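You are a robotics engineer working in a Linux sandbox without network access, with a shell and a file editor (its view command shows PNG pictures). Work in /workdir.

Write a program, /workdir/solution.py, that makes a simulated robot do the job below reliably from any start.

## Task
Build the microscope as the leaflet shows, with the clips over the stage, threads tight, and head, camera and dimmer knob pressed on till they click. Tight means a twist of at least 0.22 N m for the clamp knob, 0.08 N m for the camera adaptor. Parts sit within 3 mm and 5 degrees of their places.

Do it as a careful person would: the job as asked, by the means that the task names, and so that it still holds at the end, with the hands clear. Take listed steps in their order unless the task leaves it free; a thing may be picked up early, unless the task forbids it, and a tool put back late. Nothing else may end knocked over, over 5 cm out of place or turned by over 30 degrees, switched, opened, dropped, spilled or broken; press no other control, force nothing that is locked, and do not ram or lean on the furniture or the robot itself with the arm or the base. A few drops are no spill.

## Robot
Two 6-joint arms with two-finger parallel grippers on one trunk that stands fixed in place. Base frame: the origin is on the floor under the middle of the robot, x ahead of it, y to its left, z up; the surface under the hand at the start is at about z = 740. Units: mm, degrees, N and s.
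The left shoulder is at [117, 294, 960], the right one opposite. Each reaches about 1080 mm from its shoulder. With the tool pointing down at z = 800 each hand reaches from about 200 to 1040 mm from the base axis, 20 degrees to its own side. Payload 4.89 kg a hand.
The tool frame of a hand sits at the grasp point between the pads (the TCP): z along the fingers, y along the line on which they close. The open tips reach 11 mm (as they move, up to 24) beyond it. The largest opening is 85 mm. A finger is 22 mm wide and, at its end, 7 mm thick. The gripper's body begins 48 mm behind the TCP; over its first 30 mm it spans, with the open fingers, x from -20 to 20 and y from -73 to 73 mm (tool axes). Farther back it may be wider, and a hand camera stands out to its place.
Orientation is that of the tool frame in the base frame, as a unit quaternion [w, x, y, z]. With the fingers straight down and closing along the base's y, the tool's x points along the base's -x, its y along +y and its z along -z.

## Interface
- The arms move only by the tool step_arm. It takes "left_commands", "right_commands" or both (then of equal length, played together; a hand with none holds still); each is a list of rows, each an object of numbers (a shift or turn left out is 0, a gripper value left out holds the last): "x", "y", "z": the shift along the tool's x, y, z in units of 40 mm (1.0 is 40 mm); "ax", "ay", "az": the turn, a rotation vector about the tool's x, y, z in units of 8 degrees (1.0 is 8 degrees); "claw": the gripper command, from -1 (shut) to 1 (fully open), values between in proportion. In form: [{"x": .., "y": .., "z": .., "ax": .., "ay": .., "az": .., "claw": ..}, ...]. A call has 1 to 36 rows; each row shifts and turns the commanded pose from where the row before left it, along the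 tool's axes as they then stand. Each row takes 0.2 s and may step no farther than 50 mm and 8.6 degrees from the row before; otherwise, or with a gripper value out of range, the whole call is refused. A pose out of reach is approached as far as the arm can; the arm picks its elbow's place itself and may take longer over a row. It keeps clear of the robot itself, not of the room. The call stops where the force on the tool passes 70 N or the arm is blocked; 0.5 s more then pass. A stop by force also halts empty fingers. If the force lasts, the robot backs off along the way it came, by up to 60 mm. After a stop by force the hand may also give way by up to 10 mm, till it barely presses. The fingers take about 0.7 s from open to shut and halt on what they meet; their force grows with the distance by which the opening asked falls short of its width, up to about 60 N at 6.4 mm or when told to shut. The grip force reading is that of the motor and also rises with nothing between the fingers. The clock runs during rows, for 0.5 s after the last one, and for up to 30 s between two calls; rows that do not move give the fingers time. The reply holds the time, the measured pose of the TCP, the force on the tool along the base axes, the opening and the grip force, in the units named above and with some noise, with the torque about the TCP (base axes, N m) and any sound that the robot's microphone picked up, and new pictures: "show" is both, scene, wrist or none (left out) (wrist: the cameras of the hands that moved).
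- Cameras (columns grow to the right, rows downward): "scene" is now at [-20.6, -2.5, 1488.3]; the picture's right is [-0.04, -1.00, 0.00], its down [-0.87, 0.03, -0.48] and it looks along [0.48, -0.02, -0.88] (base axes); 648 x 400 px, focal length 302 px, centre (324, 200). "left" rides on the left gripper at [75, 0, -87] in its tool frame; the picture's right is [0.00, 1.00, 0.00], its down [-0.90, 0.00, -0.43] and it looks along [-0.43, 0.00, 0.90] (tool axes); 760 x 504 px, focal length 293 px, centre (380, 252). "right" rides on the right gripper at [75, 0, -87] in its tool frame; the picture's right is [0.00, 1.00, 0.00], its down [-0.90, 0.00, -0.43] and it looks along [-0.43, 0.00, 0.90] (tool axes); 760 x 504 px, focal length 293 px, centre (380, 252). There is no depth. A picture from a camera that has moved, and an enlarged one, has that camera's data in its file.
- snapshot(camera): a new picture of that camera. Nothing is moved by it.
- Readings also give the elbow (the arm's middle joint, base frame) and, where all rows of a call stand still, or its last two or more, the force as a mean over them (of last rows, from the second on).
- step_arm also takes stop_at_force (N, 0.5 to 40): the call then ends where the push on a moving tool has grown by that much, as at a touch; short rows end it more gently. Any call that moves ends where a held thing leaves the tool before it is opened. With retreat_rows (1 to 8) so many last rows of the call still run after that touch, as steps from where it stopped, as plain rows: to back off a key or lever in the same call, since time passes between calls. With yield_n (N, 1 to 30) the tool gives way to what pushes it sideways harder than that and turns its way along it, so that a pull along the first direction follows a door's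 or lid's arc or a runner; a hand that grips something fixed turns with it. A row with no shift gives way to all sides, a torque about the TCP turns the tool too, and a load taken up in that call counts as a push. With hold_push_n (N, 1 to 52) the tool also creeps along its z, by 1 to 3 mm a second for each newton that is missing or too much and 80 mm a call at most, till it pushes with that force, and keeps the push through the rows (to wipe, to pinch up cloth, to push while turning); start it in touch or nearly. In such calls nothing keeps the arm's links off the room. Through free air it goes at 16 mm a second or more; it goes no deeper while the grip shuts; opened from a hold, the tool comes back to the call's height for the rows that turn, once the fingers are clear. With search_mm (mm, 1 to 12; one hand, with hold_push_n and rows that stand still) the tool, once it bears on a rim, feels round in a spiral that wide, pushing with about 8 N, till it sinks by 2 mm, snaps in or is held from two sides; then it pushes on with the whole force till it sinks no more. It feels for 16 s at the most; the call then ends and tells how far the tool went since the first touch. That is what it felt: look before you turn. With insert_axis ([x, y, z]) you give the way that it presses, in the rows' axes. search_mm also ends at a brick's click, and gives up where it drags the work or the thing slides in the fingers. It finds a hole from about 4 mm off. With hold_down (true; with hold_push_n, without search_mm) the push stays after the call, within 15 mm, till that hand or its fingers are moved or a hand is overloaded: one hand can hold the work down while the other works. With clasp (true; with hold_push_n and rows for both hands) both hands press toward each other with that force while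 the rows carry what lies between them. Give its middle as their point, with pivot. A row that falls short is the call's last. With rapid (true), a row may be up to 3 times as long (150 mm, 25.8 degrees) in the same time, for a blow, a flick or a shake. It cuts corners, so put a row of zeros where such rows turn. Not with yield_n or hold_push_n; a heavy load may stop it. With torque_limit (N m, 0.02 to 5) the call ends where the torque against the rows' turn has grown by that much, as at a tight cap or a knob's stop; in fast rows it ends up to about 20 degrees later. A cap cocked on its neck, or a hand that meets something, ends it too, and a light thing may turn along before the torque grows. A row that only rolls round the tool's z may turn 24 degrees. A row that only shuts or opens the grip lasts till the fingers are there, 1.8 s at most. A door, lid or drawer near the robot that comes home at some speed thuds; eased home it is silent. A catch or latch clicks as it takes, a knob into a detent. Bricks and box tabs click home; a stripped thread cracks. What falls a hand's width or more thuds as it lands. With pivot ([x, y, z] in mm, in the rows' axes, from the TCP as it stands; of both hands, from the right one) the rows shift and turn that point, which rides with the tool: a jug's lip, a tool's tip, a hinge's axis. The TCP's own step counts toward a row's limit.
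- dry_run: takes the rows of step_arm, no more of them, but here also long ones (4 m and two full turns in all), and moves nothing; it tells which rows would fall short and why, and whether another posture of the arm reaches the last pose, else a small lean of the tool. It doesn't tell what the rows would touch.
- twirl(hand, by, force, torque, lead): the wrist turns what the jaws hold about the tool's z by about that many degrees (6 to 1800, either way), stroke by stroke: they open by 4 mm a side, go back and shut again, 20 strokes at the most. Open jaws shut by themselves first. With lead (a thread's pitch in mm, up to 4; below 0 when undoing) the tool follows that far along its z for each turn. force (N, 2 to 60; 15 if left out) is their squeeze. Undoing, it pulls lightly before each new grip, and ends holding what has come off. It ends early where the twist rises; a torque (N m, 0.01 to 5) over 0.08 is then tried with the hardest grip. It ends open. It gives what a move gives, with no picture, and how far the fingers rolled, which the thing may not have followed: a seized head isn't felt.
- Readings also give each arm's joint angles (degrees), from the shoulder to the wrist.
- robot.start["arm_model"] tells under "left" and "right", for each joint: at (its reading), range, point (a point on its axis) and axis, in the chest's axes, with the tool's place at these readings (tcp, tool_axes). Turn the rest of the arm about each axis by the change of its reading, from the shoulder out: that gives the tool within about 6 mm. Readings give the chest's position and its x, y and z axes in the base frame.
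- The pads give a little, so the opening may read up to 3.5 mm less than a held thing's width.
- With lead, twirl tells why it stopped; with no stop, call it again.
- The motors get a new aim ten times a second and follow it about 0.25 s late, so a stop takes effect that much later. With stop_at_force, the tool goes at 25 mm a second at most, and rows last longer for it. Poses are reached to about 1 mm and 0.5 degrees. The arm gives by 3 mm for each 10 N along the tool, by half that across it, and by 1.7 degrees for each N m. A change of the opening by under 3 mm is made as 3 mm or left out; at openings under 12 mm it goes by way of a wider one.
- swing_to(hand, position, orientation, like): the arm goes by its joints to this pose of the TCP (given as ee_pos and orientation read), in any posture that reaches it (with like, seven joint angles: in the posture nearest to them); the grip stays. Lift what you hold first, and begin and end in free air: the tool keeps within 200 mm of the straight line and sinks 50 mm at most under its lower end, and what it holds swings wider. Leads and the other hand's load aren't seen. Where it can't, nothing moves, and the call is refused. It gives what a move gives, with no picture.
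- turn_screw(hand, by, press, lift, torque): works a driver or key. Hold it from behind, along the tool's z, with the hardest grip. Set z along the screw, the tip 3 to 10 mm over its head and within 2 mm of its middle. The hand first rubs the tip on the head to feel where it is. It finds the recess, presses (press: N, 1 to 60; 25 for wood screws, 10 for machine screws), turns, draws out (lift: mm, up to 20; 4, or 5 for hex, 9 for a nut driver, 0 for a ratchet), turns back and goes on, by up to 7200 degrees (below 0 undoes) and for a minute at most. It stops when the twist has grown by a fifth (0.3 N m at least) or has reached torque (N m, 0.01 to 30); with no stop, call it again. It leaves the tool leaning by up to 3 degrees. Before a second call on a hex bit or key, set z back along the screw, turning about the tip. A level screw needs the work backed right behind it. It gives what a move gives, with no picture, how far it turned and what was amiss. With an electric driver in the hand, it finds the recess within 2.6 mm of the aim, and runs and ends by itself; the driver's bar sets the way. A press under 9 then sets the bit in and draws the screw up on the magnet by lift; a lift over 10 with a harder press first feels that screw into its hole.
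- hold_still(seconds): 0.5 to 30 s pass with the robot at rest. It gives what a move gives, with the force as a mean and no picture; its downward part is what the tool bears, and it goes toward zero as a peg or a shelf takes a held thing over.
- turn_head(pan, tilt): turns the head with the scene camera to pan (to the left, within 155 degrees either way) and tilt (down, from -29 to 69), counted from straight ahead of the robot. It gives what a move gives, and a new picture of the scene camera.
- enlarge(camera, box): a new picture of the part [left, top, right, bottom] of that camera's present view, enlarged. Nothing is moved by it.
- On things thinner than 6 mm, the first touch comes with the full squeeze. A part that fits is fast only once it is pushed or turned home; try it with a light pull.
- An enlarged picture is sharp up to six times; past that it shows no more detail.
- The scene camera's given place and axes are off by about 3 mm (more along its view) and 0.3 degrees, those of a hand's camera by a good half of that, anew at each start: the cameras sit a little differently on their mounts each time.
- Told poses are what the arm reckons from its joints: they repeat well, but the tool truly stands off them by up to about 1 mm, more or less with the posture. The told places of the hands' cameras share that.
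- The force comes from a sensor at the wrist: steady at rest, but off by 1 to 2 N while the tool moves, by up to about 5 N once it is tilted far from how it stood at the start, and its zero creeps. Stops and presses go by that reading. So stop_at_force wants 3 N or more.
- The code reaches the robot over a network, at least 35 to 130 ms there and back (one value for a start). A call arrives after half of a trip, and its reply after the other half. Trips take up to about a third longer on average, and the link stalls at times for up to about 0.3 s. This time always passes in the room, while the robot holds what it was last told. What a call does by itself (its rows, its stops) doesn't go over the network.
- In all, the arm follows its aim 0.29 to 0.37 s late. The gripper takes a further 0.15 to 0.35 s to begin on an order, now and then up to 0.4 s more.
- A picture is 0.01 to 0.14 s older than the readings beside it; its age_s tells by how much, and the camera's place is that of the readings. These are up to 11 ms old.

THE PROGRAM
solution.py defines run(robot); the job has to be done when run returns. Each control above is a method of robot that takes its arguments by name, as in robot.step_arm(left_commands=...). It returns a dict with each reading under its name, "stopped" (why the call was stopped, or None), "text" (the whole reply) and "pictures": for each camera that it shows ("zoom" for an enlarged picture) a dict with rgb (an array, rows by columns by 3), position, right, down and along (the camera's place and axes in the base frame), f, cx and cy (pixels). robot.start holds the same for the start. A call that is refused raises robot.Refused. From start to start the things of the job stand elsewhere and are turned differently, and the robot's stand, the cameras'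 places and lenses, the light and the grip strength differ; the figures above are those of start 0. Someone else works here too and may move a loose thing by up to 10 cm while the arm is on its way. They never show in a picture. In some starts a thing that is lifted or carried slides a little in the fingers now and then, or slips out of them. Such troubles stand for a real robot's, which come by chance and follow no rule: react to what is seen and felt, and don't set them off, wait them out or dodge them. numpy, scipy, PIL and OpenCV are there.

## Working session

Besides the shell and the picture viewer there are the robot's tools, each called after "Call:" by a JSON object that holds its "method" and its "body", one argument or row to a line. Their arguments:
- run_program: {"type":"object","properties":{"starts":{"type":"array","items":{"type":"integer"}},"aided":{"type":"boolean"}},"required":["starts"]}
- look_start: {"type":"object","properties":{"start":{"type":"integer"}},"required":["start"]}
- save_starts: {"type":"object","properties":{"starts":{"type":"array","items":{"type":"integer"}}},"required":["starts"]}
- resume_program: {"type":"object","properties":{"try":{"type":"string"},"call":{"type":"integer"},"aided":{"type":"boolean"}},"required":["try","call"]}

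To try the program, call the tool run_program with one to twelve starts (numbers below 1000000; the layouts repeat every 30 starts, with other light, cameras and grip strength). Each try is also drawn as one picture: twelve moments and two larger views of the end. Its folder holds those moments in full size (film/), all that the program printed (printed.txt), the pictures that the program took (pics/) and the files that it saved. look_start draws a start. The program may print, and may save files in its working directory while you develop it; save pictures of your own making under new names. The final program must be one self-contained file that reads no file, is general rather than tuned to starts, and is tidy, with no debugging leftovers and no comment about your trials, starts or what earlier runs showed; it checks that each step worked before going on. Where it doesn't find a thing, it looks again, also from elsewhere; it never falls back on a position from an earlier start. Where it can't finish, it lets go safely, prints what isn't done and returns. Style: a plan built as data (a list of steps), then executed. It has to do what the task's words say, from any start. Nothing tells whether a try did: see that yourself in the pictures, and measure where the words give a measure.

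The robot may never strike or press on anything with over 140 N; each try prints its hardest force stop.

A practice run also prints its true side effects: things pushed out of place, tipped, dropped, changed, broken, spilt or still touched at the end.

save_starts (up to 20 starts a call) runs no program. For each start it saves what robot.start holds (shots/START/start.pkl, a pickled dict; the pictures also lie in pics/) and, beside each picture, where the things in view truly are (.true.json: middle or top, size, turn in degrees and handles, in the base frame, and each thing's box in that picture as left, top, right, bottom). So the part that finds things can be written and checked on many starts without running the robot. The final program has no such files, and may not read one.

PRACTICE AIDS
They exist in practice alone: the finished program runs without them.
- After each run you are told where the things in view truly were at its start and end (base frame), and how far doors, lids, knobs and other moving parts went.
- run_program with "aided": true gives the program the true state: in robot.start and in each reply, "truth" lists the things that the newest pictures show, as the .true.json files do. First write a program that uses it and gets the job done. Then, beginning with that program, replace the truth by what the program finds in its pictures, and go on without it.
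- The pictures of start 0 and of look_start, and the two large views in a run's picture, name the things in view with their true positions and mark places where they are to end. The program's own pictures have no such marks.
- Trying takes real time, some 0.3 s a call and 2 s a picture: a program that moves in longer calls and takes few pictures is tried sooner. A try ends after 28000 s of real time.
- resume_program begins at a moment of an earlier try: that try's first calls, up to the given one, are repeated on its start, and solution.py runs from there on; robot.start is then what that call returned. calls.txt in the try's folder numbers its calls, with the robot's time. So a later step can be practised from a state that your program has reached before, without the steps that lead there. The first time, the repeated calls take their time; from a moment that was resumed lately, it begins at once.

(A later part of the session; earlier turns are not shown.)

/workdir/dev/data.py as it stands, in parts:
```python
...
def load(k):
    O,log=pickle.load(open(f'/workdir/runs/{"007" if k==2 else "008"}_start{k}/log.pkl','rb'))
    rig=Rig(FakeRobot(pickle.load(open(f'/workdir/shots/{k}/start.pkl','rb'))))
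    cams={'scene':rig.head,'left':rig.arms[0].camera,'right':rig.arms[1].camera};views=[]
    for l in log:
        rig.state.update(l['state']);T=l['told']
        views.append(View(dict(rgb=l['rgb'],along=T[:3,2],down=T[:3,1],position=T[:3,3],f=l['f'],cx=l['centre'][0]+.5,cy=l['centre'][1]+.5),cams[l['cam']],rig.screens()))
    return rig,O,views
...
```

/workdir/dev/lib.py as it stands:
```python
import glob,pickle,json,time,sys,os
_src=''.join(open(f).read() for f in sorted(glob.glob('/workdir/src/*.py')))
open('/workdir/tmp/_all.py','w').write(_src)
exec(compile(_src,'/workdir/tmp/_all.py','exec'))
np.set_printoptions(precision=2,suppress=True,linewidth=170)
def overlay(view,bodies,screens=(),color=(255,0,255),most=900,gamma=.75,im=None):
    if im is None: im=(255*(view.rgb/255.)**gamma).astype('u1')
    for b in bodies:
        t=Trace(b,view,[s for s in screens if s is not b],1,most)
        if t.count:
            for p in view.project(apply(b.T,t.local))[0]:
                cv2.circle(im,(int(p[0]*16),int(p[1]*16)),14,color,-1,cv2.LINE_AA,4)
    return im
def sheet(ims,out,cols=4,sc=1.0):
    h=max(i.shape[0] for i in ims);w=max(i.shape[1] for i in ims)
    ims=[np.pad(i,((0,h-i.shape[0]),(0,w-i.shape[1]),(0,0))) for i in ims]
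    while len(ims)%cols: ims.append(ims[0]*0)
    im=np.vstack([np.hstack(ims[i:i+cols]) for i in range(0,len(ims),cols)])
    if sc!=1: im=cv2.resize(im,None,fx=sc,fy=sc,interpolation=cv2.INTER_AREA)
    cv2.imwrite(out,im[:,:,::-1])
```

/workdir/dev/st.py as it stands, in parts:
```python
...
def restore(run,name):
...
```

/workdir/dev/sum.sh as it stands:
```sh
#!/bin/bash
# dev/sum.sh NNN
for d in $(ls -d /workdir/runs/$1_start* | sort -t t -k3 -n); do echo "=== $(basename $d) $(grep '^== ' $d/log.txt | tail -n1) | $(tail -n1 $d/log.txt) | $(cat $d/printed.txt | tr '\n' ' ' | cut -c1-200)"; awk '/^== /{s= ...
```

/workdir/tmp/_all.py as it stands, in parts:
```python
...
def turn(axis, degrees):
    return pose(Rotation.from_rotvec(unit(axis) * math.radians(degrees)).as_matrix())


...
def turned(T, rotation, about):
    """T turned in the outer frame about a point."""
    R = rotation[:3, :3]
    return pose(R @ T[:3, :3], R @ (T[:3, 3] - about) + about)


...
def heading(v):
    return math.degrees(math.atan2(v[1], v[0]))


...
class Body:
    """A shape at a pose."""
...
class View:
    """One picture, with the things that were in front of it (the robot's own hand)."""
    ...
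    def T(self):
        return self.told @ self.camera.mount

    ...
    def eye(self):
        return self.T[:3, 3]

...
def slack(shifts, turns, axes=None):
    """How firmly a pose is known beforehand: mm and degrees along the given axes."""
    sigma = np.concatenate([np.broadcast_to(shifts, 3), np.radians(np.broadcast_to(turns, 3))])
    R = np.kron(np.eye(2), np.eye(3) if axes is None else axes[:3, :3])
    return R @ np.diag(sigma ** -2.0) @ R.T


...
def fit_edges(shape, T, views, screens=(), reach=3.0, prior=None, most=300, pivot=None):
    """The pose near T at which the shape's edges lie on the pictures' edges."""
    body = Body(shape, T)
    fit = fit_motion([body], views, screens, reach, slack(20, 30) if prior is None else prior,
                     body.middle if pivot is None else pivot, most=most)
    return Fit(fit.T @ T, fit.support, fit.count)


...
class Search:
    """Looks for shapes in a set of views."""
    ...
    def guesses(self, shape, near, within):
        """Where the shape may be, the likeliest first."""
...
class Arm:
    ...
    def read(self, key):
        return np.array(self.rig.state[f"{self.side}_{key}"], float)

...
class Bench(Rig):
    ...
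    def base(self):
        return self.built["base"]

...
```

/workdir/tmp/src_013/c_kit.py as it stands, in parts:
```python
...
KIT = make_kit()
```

Call:
{"method": "run_program", "body": {
  "starts": [1,2,4,5,6,7],
  "aided": true
}}

```text
start 1: the program ran to its end; ended at 1787 s after 717 calls; force stops 0; side effects: none; picture: runs/015_start1/film.png
truly, at the start (base frame, mm): stage plate middle [380.0, 210.0, 756.0], turned -90.0 degrees; stage clip middle [322.0, 189.0, 753.0], turned 58.0 degrees; stage clip middle [450.0, 353.0, 756.0], turned -64.0 degrees; long spacer middle [460.0, 200.0, 770.0], turned -90.0 degrees; short spacer middle [326.0, 297.0, 758.0], turned 142.0 degrees; ring light middle [566.0, 280.0, 764.0], turned -90.0 degrees; focus arm middle [567.0, 353.0, 768.0], turned -90.0 degrees; column washer middle [364.0, 79.0, 754.0], turned 108.0 degrees; zoom body middle [472.0, -79.0, 787.0], turned 63.0 degrees; eye tube middle [708.0, -106.0, 769.0], turned -65.0 degrees; eyepiece middle [374.0, -16.0, 768.0], turned -83.0 degrees; eye cup middle [311.0, 7.0, 756.0], turned -129.0 degrees; eye tube middle [451.0, -180.0, 769.0], turned 89.0 degrees; eyepiece middle [375.0, -182.0, 768.0], turned 149.0 degrees; eye cup middle [362.0, -131.0, 759.0], turned -94.0 degrees; dimmer knob middle [331.0, -62.0, 757.0], turned 52.0 degrees
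truly, at the end (base frame, mm): stage plate middle [495.0, 75.0, 774.0], turned -95.0 degrees; stage clip middle [512.0, 110.0, 776.0], turned 151.0 degrees; stage clip middle [512.0, 39.0, 776.0], turned 28.0 degrees; long spacer middle [590.0, 75.0, 792.0], turned -90.0 degrees; short spacer middle [590.0, 75.0, 848.0], turned 180.0 degrees; ring light middle [536.0, 75.0, 826.0], turned -90.0 degrees; focus arm middle [538.0, 75.0, 874.0], turned -90.0 degrees; column washer middle [590.0, 74.0, 896.0], turned 113.0 degrees; zoom body middle [495.0, 70.0, 871.0], turned -90.0 degrees; eye tube middle [479.0, 42.0, 941.0], turned -74.0 degrees; eyepiece middle [480.0, 110.0, 963.0], turned -81.0 degrees; eye cup middle [479.0, 110.0, 982.0], turned -137.0 degrees; eye tube middle [479.0, 109.0, 941.0], turned 85.0 degrees; eyepiece middle [479.0, 42.0, 963.0], turned 142.0 degrees; eye cup middle [479.0, 42.0, 982.0], turned -87.0 degrees; dimmer knob middle [440.0, 25.0, 780.0], turned 58.0 degrees
The microscope is built.

start 2: the program ran to its end; ended at 1681 s after 705 calls; force stops 0; side effects: none; picture: runs/015_start2/film.png
truly, at the start (base frame, mm): stage plate middle [282.0, -191.0, 756.0], turned -53.0 degrees; stage clip middle [354.0, 196.0, 756.0], turned 83.0 degrees; stage clip middle [289.0, -92.0, 756.0], turned 27.0 degrees; long spacer middle [410.0, 50.0, 770.0], turned -90.0 degrees; short spacer middle [371.0, 100.0, 758.0], turned 176.0 degrees; ring light middle [516.0, 130.0, 764.0], turned -90.0 degrees; focus arm middle [528.0, 242.0, 768.0], turned -69.0 degrees; column washer middle [292.0, 60.0, 754.0], turned 60.0 degrees; zoom body middle [395.0, -224.0, 787.0], turned 0.0 degrees; eye tube middle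 [621.0, -333.0, 769.0], turned -92.0 degrees; eyepiece middle [464.0, -218.0, 768.0], turned -107.0 degrees; eye cup middle [287.0, -388.0, 759.0], turned 38.0 degrees; eye tube middle [460.0, -286.0, 769.0], turned -35.0 degrees; eyepiece middle [325.0, -283.0, 768.0], turned -112.0 degrees; eye cup middle [477.0, -379.0, 759.0], turned -9.0 degrees; dimmer knob middle [300.0, -44.0, 757.0], turned 52.0 degrees
truly, at the end (base frame, mm): stage plate middle [445.0, -75.0, 774.0], turned -47.0 degrees; stage clip middle [463.0, -110.0, 776.0], turned 27.0 degrees; stage clip middle [462.0, -39.0, 776.0], turned 151.0 degrees; long spacer middle [540.0, -74.0, 792.0], turned -90.0 degrees; short spacer middle [540.0, -74.0, 848.0], turned -180.0 degrees; ring light middle [486.0, -75.0, 826.0], turned -90.0 degrees; focus arm middle [488.0, -75.0, 874.0], turned -90.0 degrees; column washer middle [540.0, -75.0, 896.0], turned 57.0 degrees; zoom body middle [445.0, -80.0, 871.0], turned -90.0 degrees; eye tube middle [429.0, -109.0, 941.0], turned -95.0 degrees; eyepiece middle [430.0, -40.0, 963.0], turned -118.0 degrees; eye cup middle [429.0, -109.0, 982.0], turned 44.0 degrees; eye tube middle [430.0, -40.0, 941.0], turned -33.0 degrees; eyepiece middle [429.0, -109.0, 963.0], turned -87.0 degrees; eye cup middle [430.0, -40.0, 982.0], turned -17.0 degrees; dimmer knob middle [390.0, -125.0, 780.0], turned 54.0 degrees
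The microscope is built.

start 4: the program ran to its end; ended at 1682 s after 709 calls; force stops 0; side effects: none; picture: runs/015_start4/film.png
truly, at the start (base frame, mm): stage plate middle [409.0, 67.0, 756.0], turned -18.0 degrees; stage clip middle [408.0, 333.0, 755.0], turned -73.0 degrees; stage clip middle [456.0, 261.0, 756.0], turned 99.0 degrees; long spacer middle [457.0, 179.0, 770.0], turned -164.0 degrees; short spacer middle [602.0, 147.0, 758.0], turned -88.0 degrees; ring light middle [616.0, 230.0, 764.0], turned -90.0 degrees; focus arm middle [516.0, 349.0, 766.0], turned -95.0 degrees; column washer middle [674.0, 162.0, 754.0], turned -29.0 degrees; zoom body middle [407.0, -130.0, 787.0], turned -150.0 degrees; eye tube middle [727.0, -186.0, 769.0], turned 114.0 degrees; eyepiece middle [612.0, -256.0, 768.0], turned -26.0 degrees; eye cup middle [583.0, -140.0, 759.0], turned 133.0 degrees; eye tube middle [526.0, -122.0, 769.0], turned -167.0 degrees; eyepiece middle [470.0, -255.0, 770.0], turned -90.0 degrees; eye cup middle [375.0, -224.0, 759.0], turned 89.0 degrees; dimmer knob middle [437.0, 2.0, 757.0], turned 13.0 degrees
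truly, at the end (base frame, mm): stage plate middle [545.0, 26.0, 774.0], turned -20.0 degrees; stage clip middle [563.0, -10.0, 776.0], turned 24.0 degrees; stage clip middle [563.0, 61.0, 776.0], turned 154.0 degrees; long spacer middle [640.0, 26.0, 792.0], turned 180.0 degrees; short spacer middle [640.0, 26.0, 848.0], turned -90.0 degrees; ring light middle [587.0, 25.0, 826.0], turned -90.0 degrees; focus arm middle [588.0, 26.0, 874.0], turned -90.0 degrees; column washer middle [641.0, 25.0, 896.0], turned -38.0 degrees; zoom body middle [545.0, 20.0, 871.0], turned -90.0 degrees; eye tube middle [530.0, -8.0, 941.0], turned 101.0 degrees; eyepiece middle [530.0, -8.0, 963.0], turned -29.0 degrees; eye cup middle [529.0, 60.0, 982.0], turned 130.0 degrees; eye tube middle [529.0, 60.0, 941.0], turned -159.0 degrees; eyepiece middle [530.0, 60.0, 963.0], turned -84.0 degrees; eye cup middle [529.0, -8.0, 982.0], turned 81.0 degrees; dimmer knob middle [490.0, -25.0, 780.0], turned 19.0 degrees
The microscope is built.

start 5: the program ran to its end; ended at 1752 s after 740 calls; force stops 0; side effects: none; picture: runs/015_start5/film.png
truly, at the start (base frame, mm): stage plate middle [333.0, -52.0, 756.0], turned 136.0 degrees; stage clip middle [318.0, 137.0, 752.0], turned 23.0 degrees; stage clip middle [540.0, 118.0, 756.0], turned 111.0 degrees; long spacer middle [439.0, 173.0, 770.0], turned -10.0 degrees; short spacer middle [450.0, 282.0, 758.0], turned 84.0 degrees; ring light middle [566.0, 180.0, 764.0], turned -90.0 degrees; focus arm middle [567.0, 253.0, 768.0], turned -90.0 degrees; column washer middle [469.0, 85.0, 754.0], turned 6.0 degrees; zoom body middle [445.0, -171.0, 787.0], turned -90.0 degrees; eye tube middle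 [388.0, -197.0, 769.0], turned 164.0 degrees; eyepiece middle [420.0, -245.0, 770.0], turned -90.0 degrees; eye cup middle [319.0, -347.0, 754.0], turned 32.0 degrees; eye tube middle [540.0, -223.0, 769.0], turned 61.0 degrees; eyepiece middle [508.0, -151.0, 768.0], turned 140.0 degrees; eye cup middle [313.0, -166.0, 756.0], turned 82.0 degrees; dimmer knob middle [465.0, -358.0, 750.0], turned -1.0 degrees
truly, at the end (base frame, mm): stage plate middle [495.0, -26.0, 774.0], turned 137.0 degrees; stage clip middle [512.0, -61.0, 776.0], turned 28.0 degrees; stage clip middle [513.0, 10.0, 776.0], turned 152.0 degrees; long spacer middle [590.0, -25.0, 792.0], turned 0.0 degrees; short spacer middle [590.0, -25.0, 848.0], turned 90.0 degrees; ring light middle [536.0, -25.0, 826.0], turned -90.0 degrees; focus arm middle [538.0, -25.0, 874.0], turned -90.0 degrees; column washer middle [591.0, -25.0, 896.0], turned 9.0 degrees; zoom body middle [495.0, -31.0, 871.0], turned -90.0 degrees; eye tube middle [479.0, 9.0, 941.0], turned 164.0 degrees; eyepiece middle [480.0, -59.0, 963.0], turned -85.0 degrees; eye cup middle [480.0, -60.0, 982.0], turned 24.0 degrees; eye tube middle [479.0, -59.0, 941.0], turned 65.0 degrees; eyepiece middle [479.0, 9.0, 963.0], turned 143.0 degrees; eye cup middle [479.0, 9.0, 982.0], turned 34.0 degrees; dimmer knob middle [440.0, -75.0, 780.0], turned 110.0 degrees
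The microscope is built.

start 6: the program ran to its end; ended at 1799 s after 747 calls; force stops 1, the hardest at 80 N; side effects: none; picture: runs/015_start6/film.png
truly, at the start (base frame, mm): stage plate middle [418.0, 5.0, 756.0], turned 80.0 degrees; stage clip middle [388.0, 238.0, 755.0], turned -116.0 degrees; stage clip middle [503.0, 240.0, 754.0], turned -72.0 degrees; long spacer middle [469.0, 193.0, 770.0], turned -92.0 degrees; short spacer middle [403.0, -79.0, 758.0], turned 4.0 degrees; ring light middle [616.0, 130.0, 764.0], turned -90.0 degrees; focus arm middle [617.0, 203.0, 768.0], turned -90.0 degrees; column washer middle [542.0, 41.0, 754.0], turned -29.0 degrees; zoom body middle [485.0, -207.0, 787.0], turned -67.0 degrees; eye tube middle [667.0, -351.0, 769.0], turned -133.0 degrees; eyepiece middle [403.0, -278.0, 768.0], turned -20.0 degrees; eye cup middle [361.0, -217.0, 755.0], turned -98.0 degrees; eye tube middle [731.0, -299.0, 769.0], turned 98.0 degrees; eyepiece middle [572.0, -181.0, 768.0], turned -4.0 degrees; eye cup middle [364.0, -380.0, 755.0], turned -37.0 degrees; dimmer knob middle [359.0, -161.0, 752.0], turned 110.0 degrees
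truly, at the end (base frame, mm): stage plate middle [545.0, -75.0, 774.0], turned 85.0 degrees; stage clip middle [564.0, -110.0, 776.0], turned 24.0 degrees; stage clip middle [563.0, -40.0, 776.0], turned 155.0 degrees; long spacer middle [640.0, -74.0, 792.0], turned -90.0 degrees; short spacer middle [640.0, -74.0, 848.0], turned 0.0 degrees; ring light middle [587.0, -75.0, 826.0], turned -90.0 degrees; focus arm middle [588.0, -75.0, 874.0], turned -90.0 degrees; column washer middle [640.0, -75.0, 896.0], turned -23.0 degrees; zoom body middle [545.0, -80.0, 871.0], turned -90.0 degrees; eye tube middle [530.0, -108.0, 941.0], turned -120.0 degrees; eyepiece middle [530.0, -108.0, 963.0], turned -22.0 degrees; eye cup middle [529.0, -40.0, 982.0], turned -146.0 degrees; eye tube middle [529.0, -41.0, 941.0], turned 87.0 degrees; eyepiece middle [529.0, -40.0, 963.0], turned 16.0 degrees; eye cup middle [530.0, -108.0, 982.0], turned -27.0 degrees; dimmer knob middle [490.0, -125.0, 780.0], turned 121.0 degrees
The microscope is built.

start 7: the program ran to its end; ended at 1091 s after 441 calls; force stops 2, the hardest at 108 N; side effects: ms dimmer is still touched; picture: runs/015_start7/film.png
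truly, at the start (base frame, mm): stage plate middle [380.0, 110.0, 756.0], turned -90.0 degrees; stage clip middle [421.0, 243.0, 756.0], turned -21.0 degrees; stage clip middle [437.0, 204.0, 756.0], turned 6.0 degrees; long spacer middle [462.0, 143.0, 770.0], turned -95.0 degrees; short spacer middle [314.0, 132.0, 756.0], turned -173.0 degrees; ring light middle [566.0, 180.0, 764.0], turned -90.0 degrees; focus arm middle [551.0, 266.0, 768.0], turned 78.0 degrees; column washer middle [610.0, 100.0, 754.0], turned -90.0 degrees; zoom body middle [445.0, -171.0, 787.0], turned -90.0 degrees; eye tube middle [546.0, -302.0, 769.0], turned -82.0 degrees; eyepiece middle [420.0, -245.0, 770.0], turned -90.0 degrees; eye cup middle [360.0, -210.0, 759.0], turned -90.0 degrees; eye tube middle [520.0, -208.0, 769.0], turned 143.0 degrees; eyepiece middle [390.0, -385.0, 753.0], turned 13.0 degrees; eye cup middle [360.0, -280.0, 759.0], turned -90.0 degrees; dimmer knob middle [340.0, -132.0, 757.0], turned 117.0 degrees
truly, at the end (base frame, mm): stage plate middle [534.0, 131.0, 756.0], turned -68.0 degrees; stage clip middle [422.0, 243.0, 756.0], turned -21.0 degrees; stage clip middle [438.0, 204.0, 756.0], turned 6.0 degrees; long spacer middle [462.0, 143.0, 770.0], turned -95.0 degrees; short spacer middle [313.0, 132.0, 755.0], turned -176.0 degrees; ring light middle [566.0, 184.0, 764.0], turned -94.0 degrees; focus arm middle [552.0, 266.0, 768.0], turned 78.0 degrees; column washer middle [603.0, 140.0, 754.0], turned -125.0 degrees; zoom body middle [445.0, -171.0, 787.0], turned -90.0 degrees; eye tube middle [546.0, -302.0, 769.0], turned -82.0 degrees; eye cup middle [360.0, -210.0, 759.0], turned -90.0 degrees; eye tube middle [520.0, -208.0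, 769.0], turned 143.0 degrees; eye cup middle [360.0, -280.0, 759.0], turned -90.0 degrees; dimmer knob middle [574.0, 128.0, 761.0], turned -54.0 degrees; clamp knob middle [337.0, 6.0, 760.0], turned -134.0 degrees; prism head middle [608.0, -190.0, 778.0], turned -90.0 degrees
```

```bash
cd /workdir; W=130 dev/sum.sh 015 | cut -c1-210
```

```text
=== 015_start1 == 19 right eye cup call 678 t 1712 real 3588 | end real 3717 cpu 229 519 MB | The microscope is built. 
  [] stock 20 of 20 t 120 [('focus arm', 570, 352, 759, 171), ('camera adaptor', 706, -202, 763, 93), ('eye cup', 311, 5, 755, 27)
  [14]JOLT
  [14] 1411s TROUBLE the microscope is no longer where it was
  [14] 1421s microscope [0.09, 0.51, 0.21, 0.09, 0.1, 0.1, 0.23, 0.13, 0.11, 0.1, 0.06] [-48.94  41.7    0.  ]
=== 015_start2 == 19 right eye cup call 667 t 1591 real 3249 | end real 3378 cpu 231 518 MB | The microscope is built. 
  [] stock 20 of 20 t 118 [('camera adaptor', 553, -375, 762, 90), ('stage clip', 290, -92, 755, 99), ('stage clip', 353, 196, 756
  [5]JOLT
  [5] 527s TROUBLE the microscope is no longer where it was
  [5] 538s microscope [0.09, 0.58, 0.35, 0.15, 0.06, 0.1, 0.16, 0.06, 0.13, 0.08, 0.18] [-48.93  39.75   0.  ]
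=== 015_start4 == 19 right eye cup call 668 t 1599 real 3238 | end real 3359 cpu 227 517 MB | The microscope is built. 
  [] stock 20 of 20 t 114 [('focus arm', 515, 350, 764, 18), ('camera adaptor', 696, -255, 762, 93), ('stage clip', 456, 261, 755,
  [1] 213s TROUBLE the stage plate is no longer where it was
=== 015_start5 == 19 right eye cup call 698 t 1662 real 3393 | end real 3549 cpu 255 524 MB | The microscope is built. 
  [] stock 20 of 20 t 152 [('camera adaptor', 653, -323, 763, 90), ('eye cup', 312, -166, 755, 32), ('eye cup', 318, -348, 754, 22
=== 015_start6 == 19 right eye cup call 675 t 1647 real 3156 | end real 3341 cpu 234 516 MB | The microscope is built. 
  [] stock 20 of 20 t 115 [('camera adaptor', 742, -374, 762, 90), ('eye cup', 363, -379, 754, 25), ('eye cup', 359, -216, 754, 26
  [18] 1581s TROUBLE the eye cup slipped out of the left hand
  [18]   # 639 step_arm | heard: thud
  [19]   # 693 step_arm | heard: thud / stopped in row 10 (left hand): the held thing left the tool; the commanded pose is now the
  [19] 1693s TROUBLE the eye cup slipped out of the left hand
=== 015_start7 == 1 stage plate call 172 t 397 real 1260 | end real 2988 cpu 165 547 MB | 
  [] stock 20 of 20 t 118 [('short spacer', 312, 132, 756, 23), ('camera adaptor', 646, -289, 763, 89), ('stage clip', 437, 202, 7
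  [0] 265s TROUBLE the dimmer knob would not go in
  [0] 301s TROUBLE the right hand was held up on its way
  [0] 306s TROUBLE the right hand was held up on its way
  [1] 494s TROUBLE the stage plate would not go in
  [1] 586s TROUBLE the stage plate would not go in
  [1] 630s TROUBLE the left hand was held up on its way
  [1] 763s TROUBLE the stage plate would not go in
  [1] 763s TROUBLE there is no clear way for the left hand
  [1] 820s TROUBLE the left hand was held up on its way
  [1]   # 329 step_arm | heard: thud / stopped in row 16 (left hand): the held thing left the tool; the commanded pose is now the 
  [1] 858s TROUBLE the stage plate slipped out of the left hand
  [1] 865s TROUBLE the left hand was held up on its way
  [1] 865s TROUBLE the microscope is no longer where it was
  [1] 871s microscope [0.43, 0.07, 0.28, 0.09, 0.06, 0.11, 0.1, 0.44, 0.06, 0.12, 0.07] [ 0.67 -0.56 -0.  ]
  [1] 882s TROUBLE the microscope is no longer where it was
  [1] 888s microscope [0.09, 0.51, 0.38, 0.05, 0.14, 0.08, 0.5, 0.18, 0.09, 0.23, 0.06] [-6.85 38.43 -0.  ]
  [1] 952s TROUBLE the fingers met something on their way to the stage plate
  [1] 977s TROUBLE the fingers met something on their way to the stage plate
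  [1] stock 19 of 19 t 1039 [('focus arm', 550, 264, 760, 171), ('short spacer', 313, 131, 755, 19), ('camera adaptor', 646, -289,
  [1] 1091s TROUBLE the fingers met something on their way to the stage plate
```

```bash
cd /workdir && grep -v ' line up ' runs/015_start7/log.txt | cut -c1-210 | head -60
```

```text
 stock 20 of 20 t 118 [('short spacer', 312, 132, 756, 23), ('camera adaptor', 646, -289, 763, 89), ('stage clip', 437, 202, 757, 93), ('eyepiece', 388, -385, 751, 90), ('stage clip', 420, 242, 756, 91)] ['scra
== 0 dimmer knob call 67 t 118 real 268
 158s inspect True [ 338.7 -131.7  757.7] 0.40 ERR [-1.3  0.3  0.7] tilt 0 0 [1]
 158s move right w 20 open 34.00 cost 5.64 slants [0. 0.] tip [0.  0.  3.5] cam 83 to [599.  25. 771.] 0
 169s hover 0.69 [-0.23  0.16 -0.26] 0.17 ERR [-1.6  0.5  0.5] tilt 0 0 [2]
 175s grip 20.00 20 54.2 [ 0.1 -1.3  1.4]
 185s track 0.56 180 [-0.56  0.11 -0.  ] 0.06
 185s track 0.27 147 [-0.29  0.2  -0.  ] -0.02
 185s load [0.53, 0.52, 0.54, 0.44, 0.53, 0.43, 0.53, 0.53, 0.15, 0.1, 0.13, 0.08] 288 [-1.79 -0.7  -0.64] [ 0.    0.06 -0.01] ERR [-2.1  0.5 -1.2] tilt 0 0 PRIOR [-0.3  1.2 -0.5] [3]
 188s touch 26.95 10 [-0.1 -1.1  0.9]
   # 85 step_arm 10 3 | the right tool went since the first touch: [0.2, -0.6, -0.5]
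 206s searched 26.18 [3.8 2.  7.4]
   # 86 step_arm 10 6 | the right tool went since the first touch: [2.5, 3.8, -0.3]
 222s searched 25.97 [-3.6  0.8  8.7]
 227s track 0.63 158 [ 0.59 -0.2  -0.  ] -0.00
 227s track 0.32 122 [-0.38  0.3  -0.  ] -0.03
 227s load [0.52, 0.51, 0.52, 0.42, 0.51, 0.52, 0.52, 0.26, 0.15, 0.14, 0.13, 0.08] 292 [0.25 0.03 0.12] [ 0.05  0.03 -0.02] ERR [-1.3  0.6 -0.7] tilt 1 1 PRIOR [-1.5  0.6 -0.9] [4]
 230s touch 27.67 10 [ 0.2 -1.7 -0.3]
   # 94 step_arm 10 3 | the right tool went since the first touch: [-0.9, -0.1, -0.6]
 247s searched 26.38 [ 1.9 -0.9  7.1]
   # 95 step_arm 10 6 | the right tool went since the first touch: [4.7, 2.7, 0.2]
 264s searched 26.77 [-5.6  0.8  8.8]
 265s TROUBLE the dimmer knob would not go in
 286s inspect True [ 338.3 -130.6  757.6] 0.30 ERR [-1.7  0.4  0.6] tilt 0 0 [5]
 286s move right w 20 open 34.00 cost 5.62 slants [0. 0.] tip [0.  0.  3.5] cam 160 to [598.  25. 771.] 0
 289s hover 0.60 [ 0.17 -0.02 -0.1 ] 0.03 ERR [-1.6  0.4  0.5] tilt 0 0 [6]
 295s grip 20.00 20 53.6 [-1.1 -1.4  0.8]
 301s TROUBLE the right hand was held up on its way
 306s TROUBLE the right hand was held up on its way
 320s inspect True [ 338.  -130.9  757.2] 0.60 ERR [-2.   0.1  0.2] tilt 1 0 [7]
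 320s move right w 20 open 34.00 cost 5.75 slants [1. 0.] tip [0.  0.  3.5] cam 136 to [598.  25. 771.] 0
 324s hover 0.68 [-0.14  0.14 -0.12] 0.10 ERR [-2.1  0.2  0. ] tilt 0 0 [8]
 330s grip 19.60 20 53.8 [ 0.3 -0.2  1.1]
 341s track 0.47 268 [ 0.34 -0.1  -0.  ] -0.05
 341s track 0.21 133 [-0.25 -0.06 -0.  ] 0.12
 341s load [0.54, 0.54, 0.54, 0.43, 0.54, 0.54, 0.54, 0.48, 0.15, 0.13, 0.13, 0.08] 284 [-0.32 -0.72 -0.01] [-0.05  0.   -0.01] ERR [-1.4  0.4 -1.1] tilt 1 1 PRIOR [-1.1  1.2 -1.1] [9]
 347s touch 0.35 10 [-0.7 -1.7  3.8]
 349s down 0.25 [-0.5 -1.5  1.9]
 352s track 0.56 265 [ 0.22  0.15 -0.  ] -0.12
 352s track 0.64 88 [-0.16 -0.12 -0.  ] 0.02
 352s check [0.55, 0.54, 0.15, 0.13] 375 [ 0.78 -0.2   0.17] [ 0.06  0.21 -0.01] ERR [-1.5  0.6 -0.2] tilt 0 0 [10]
 362s pressed 0.30  [ 0.6 -0.7  3.8]
 366s pressed 0.40  [-0.3 -1.2  3.6]
 370s pressed 0.40  [-0.9 -0.8  5.1]
 373s track 0.56 278 [ 0.06  0.06 -0.  ] -0.03
 373s track 0.64 87 [ 0.06 -0.08 -0.  ] -0.00
 373s check [0.55, 0.54, 0.1, 0.11] 375 [ 1.52 -0.27  0.13] [ 0.05  0.36 -0.01] ERR [-1.6  0.5 -0.2] tilt 0 0 [11]
 386s pressed 0.50  [-2.2 -1.6  4.2]
 390s pressed 0.40  [-1.5 -2.2  4.3]
 393s pressed 0.20  [0.5 0.  5. ]
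 397s track 0.54 280 [ 2.4   2.51 -0.  ] -1.79
 397s track 0.62 95 [-0.16 -0.1  -0.  ] 0.03
 397s check [0.52, 0.5, 0.2, 0.13] 378 [ 2.04 -1.15  0.22] [0.25 0.48 0.04] ERR [-1.3  0.5 -0.1] tilt 1 0 [12]
== 1 stage plate call 172 t 397 real 1260
 413s inspect True [379.8 109.3 756. ] 0.30 ERR [-0.2 -0.7  0. ] tilt 0 0 [13]
 413s move left w 56 open 70.00 cost 8.23 slants [0. 0.] tip [0. 0. 4.] cam -142 to [546. -23. 768.] 0
 423s hover 0.54 [-0.05 -0.3  -0.45] 0.27 ERR [-0.2 -1.  -0.4] tilt 0 0 [14]
 428s grip 56.10 56 52.2 [-0.2  0.1  0.9]
 440s track 0.39 232 [ 2.79 -0.83  0.  ] -0.48
 440s track 0.02 51 [ 0.28 -0.34  0.  ] -0.00
```

```bash
cd /workdir; ls runs/015_start7/pics | head -8; grep -n '"base"' -A8 src/c_kit.py | head -24; grep -n "unseen" -A2 src/c_kit.py; cat > dev/t.py <<'E'
exec(open('/workdir/dev/st.py').read())
def head_views(run,job):
    out=[]
    for f in sorted(glob.glob(f'runs/{run}/pics/*.json')):
        if f.endswith('true.json') or os.path.basename(f).startswith('000'): continue
        d=json.load(open(f));d['rgb']=cv2.imread(f[:-4]+'png')[:,:,::-1]
        out.append(View(d,job.head,[]))
        if len(out)==2: return out
job=restore('015_start7','s00');print('base',job.base.T[:3,3],heading(job.base.T[:3,0]))
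job.head.mount=np.eye(4)
views=head_views('015_start7',job)
for i in range(4):
    gs=Search(views,job.furniture[:4]).guesses(KIT['base'],job.middle,200)
    print([(round(g.score),round(g.merit,2),round(heading(g.body.T[:3,0]))) for g in gs])
flip=turned(job.base.T,turn(Z,180),job.base.middle)
fits=[fit_edges(KIT['base'],T,views[1:],(),8,slack((20,20,.5),(.1,.1,10))) for T in (job.base.T,flip)]
print([(f.support,f.count) for f in fits])
sheet([overlay(views[1],[Body(KIT['base'],f.T)]) for f in fits],'tmp/a.png',2)
E
OMP_NUM_THREADS=1 python dev/t.py
```

```text
000_left.json
000_left.png
000_right.json
000_right.png
000_scene.json
000_scene.png
006_scene.json
006_scene.png
29:        Shape("base", [
30-            block((210, 150), 0, DECK, WHITE, 6.5, 0, shift(25)),
31-            block((22, 22), DECK - 1, DECK + 120, STEEL, 1, 1, shift(COLUMN)),
32-            disc(4, DECK + 119, DECK + 140, STEEL, 0.8, shift(COLUMN)),
33-            disc(3, DECK - 1, DECK + 10, STEEL, 0.6, shift(*DIMMER_PIN)),
34-            bore(28.5, DECK - 3, DECK, WHITE),
35-            *(bore(3.2, DECK - 15, DECK, BLACK, shift(*hole)) for hole in CLIP_HOLES)], spacing=3, tips=False),
36-        Shape("dimmer knob", [lathe(
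37-            (0, 10, BLACK), (3.1, 10), (3.1, 0), (9.5, 0), (10, 0.5), (10, 14.3), (9.3, 15),
93:        Shape("unseen parts", [block((830, 1360), 0, 90, OTHER)], spacing=200),
94-        Shape("wall", [block((2000, 200), -700, 700, OTHER, at=shift(y=100))], spacing=400),
95-        Shape("leaflet", [block((305, 430), -4, 0, OTHER, at=turn(Y, -58) @ shift(152.5)),
base [544.   -25.25 749.19] 179.92003857327248
[(133879, 0.62, -7), (129508, 0.62, 180), (113475, 0.55, -78), (108313, 0.55, 50), (66196, 0.52, 127)]
[(150755, 0.72, 1), (118613, 0.63, -180), (98656, 0.45, -93), (70353, 0.32, 127), (47124, 0.25, 86)]
[(133209, 0.68, -5), (130625, 0.59, -180), (113987, 0.55, -80), (105012, 0.55, 49), (45234, 0.25, 86)]
[(150310, 0.72, -1), (130935, 0.59, -180), (114013, 0.55, -79), (89915, 0.41, 89), (45093, 0.3, 107)]
[(0.47688384689176516, 306), (0.6132660086103904, 306)]
```

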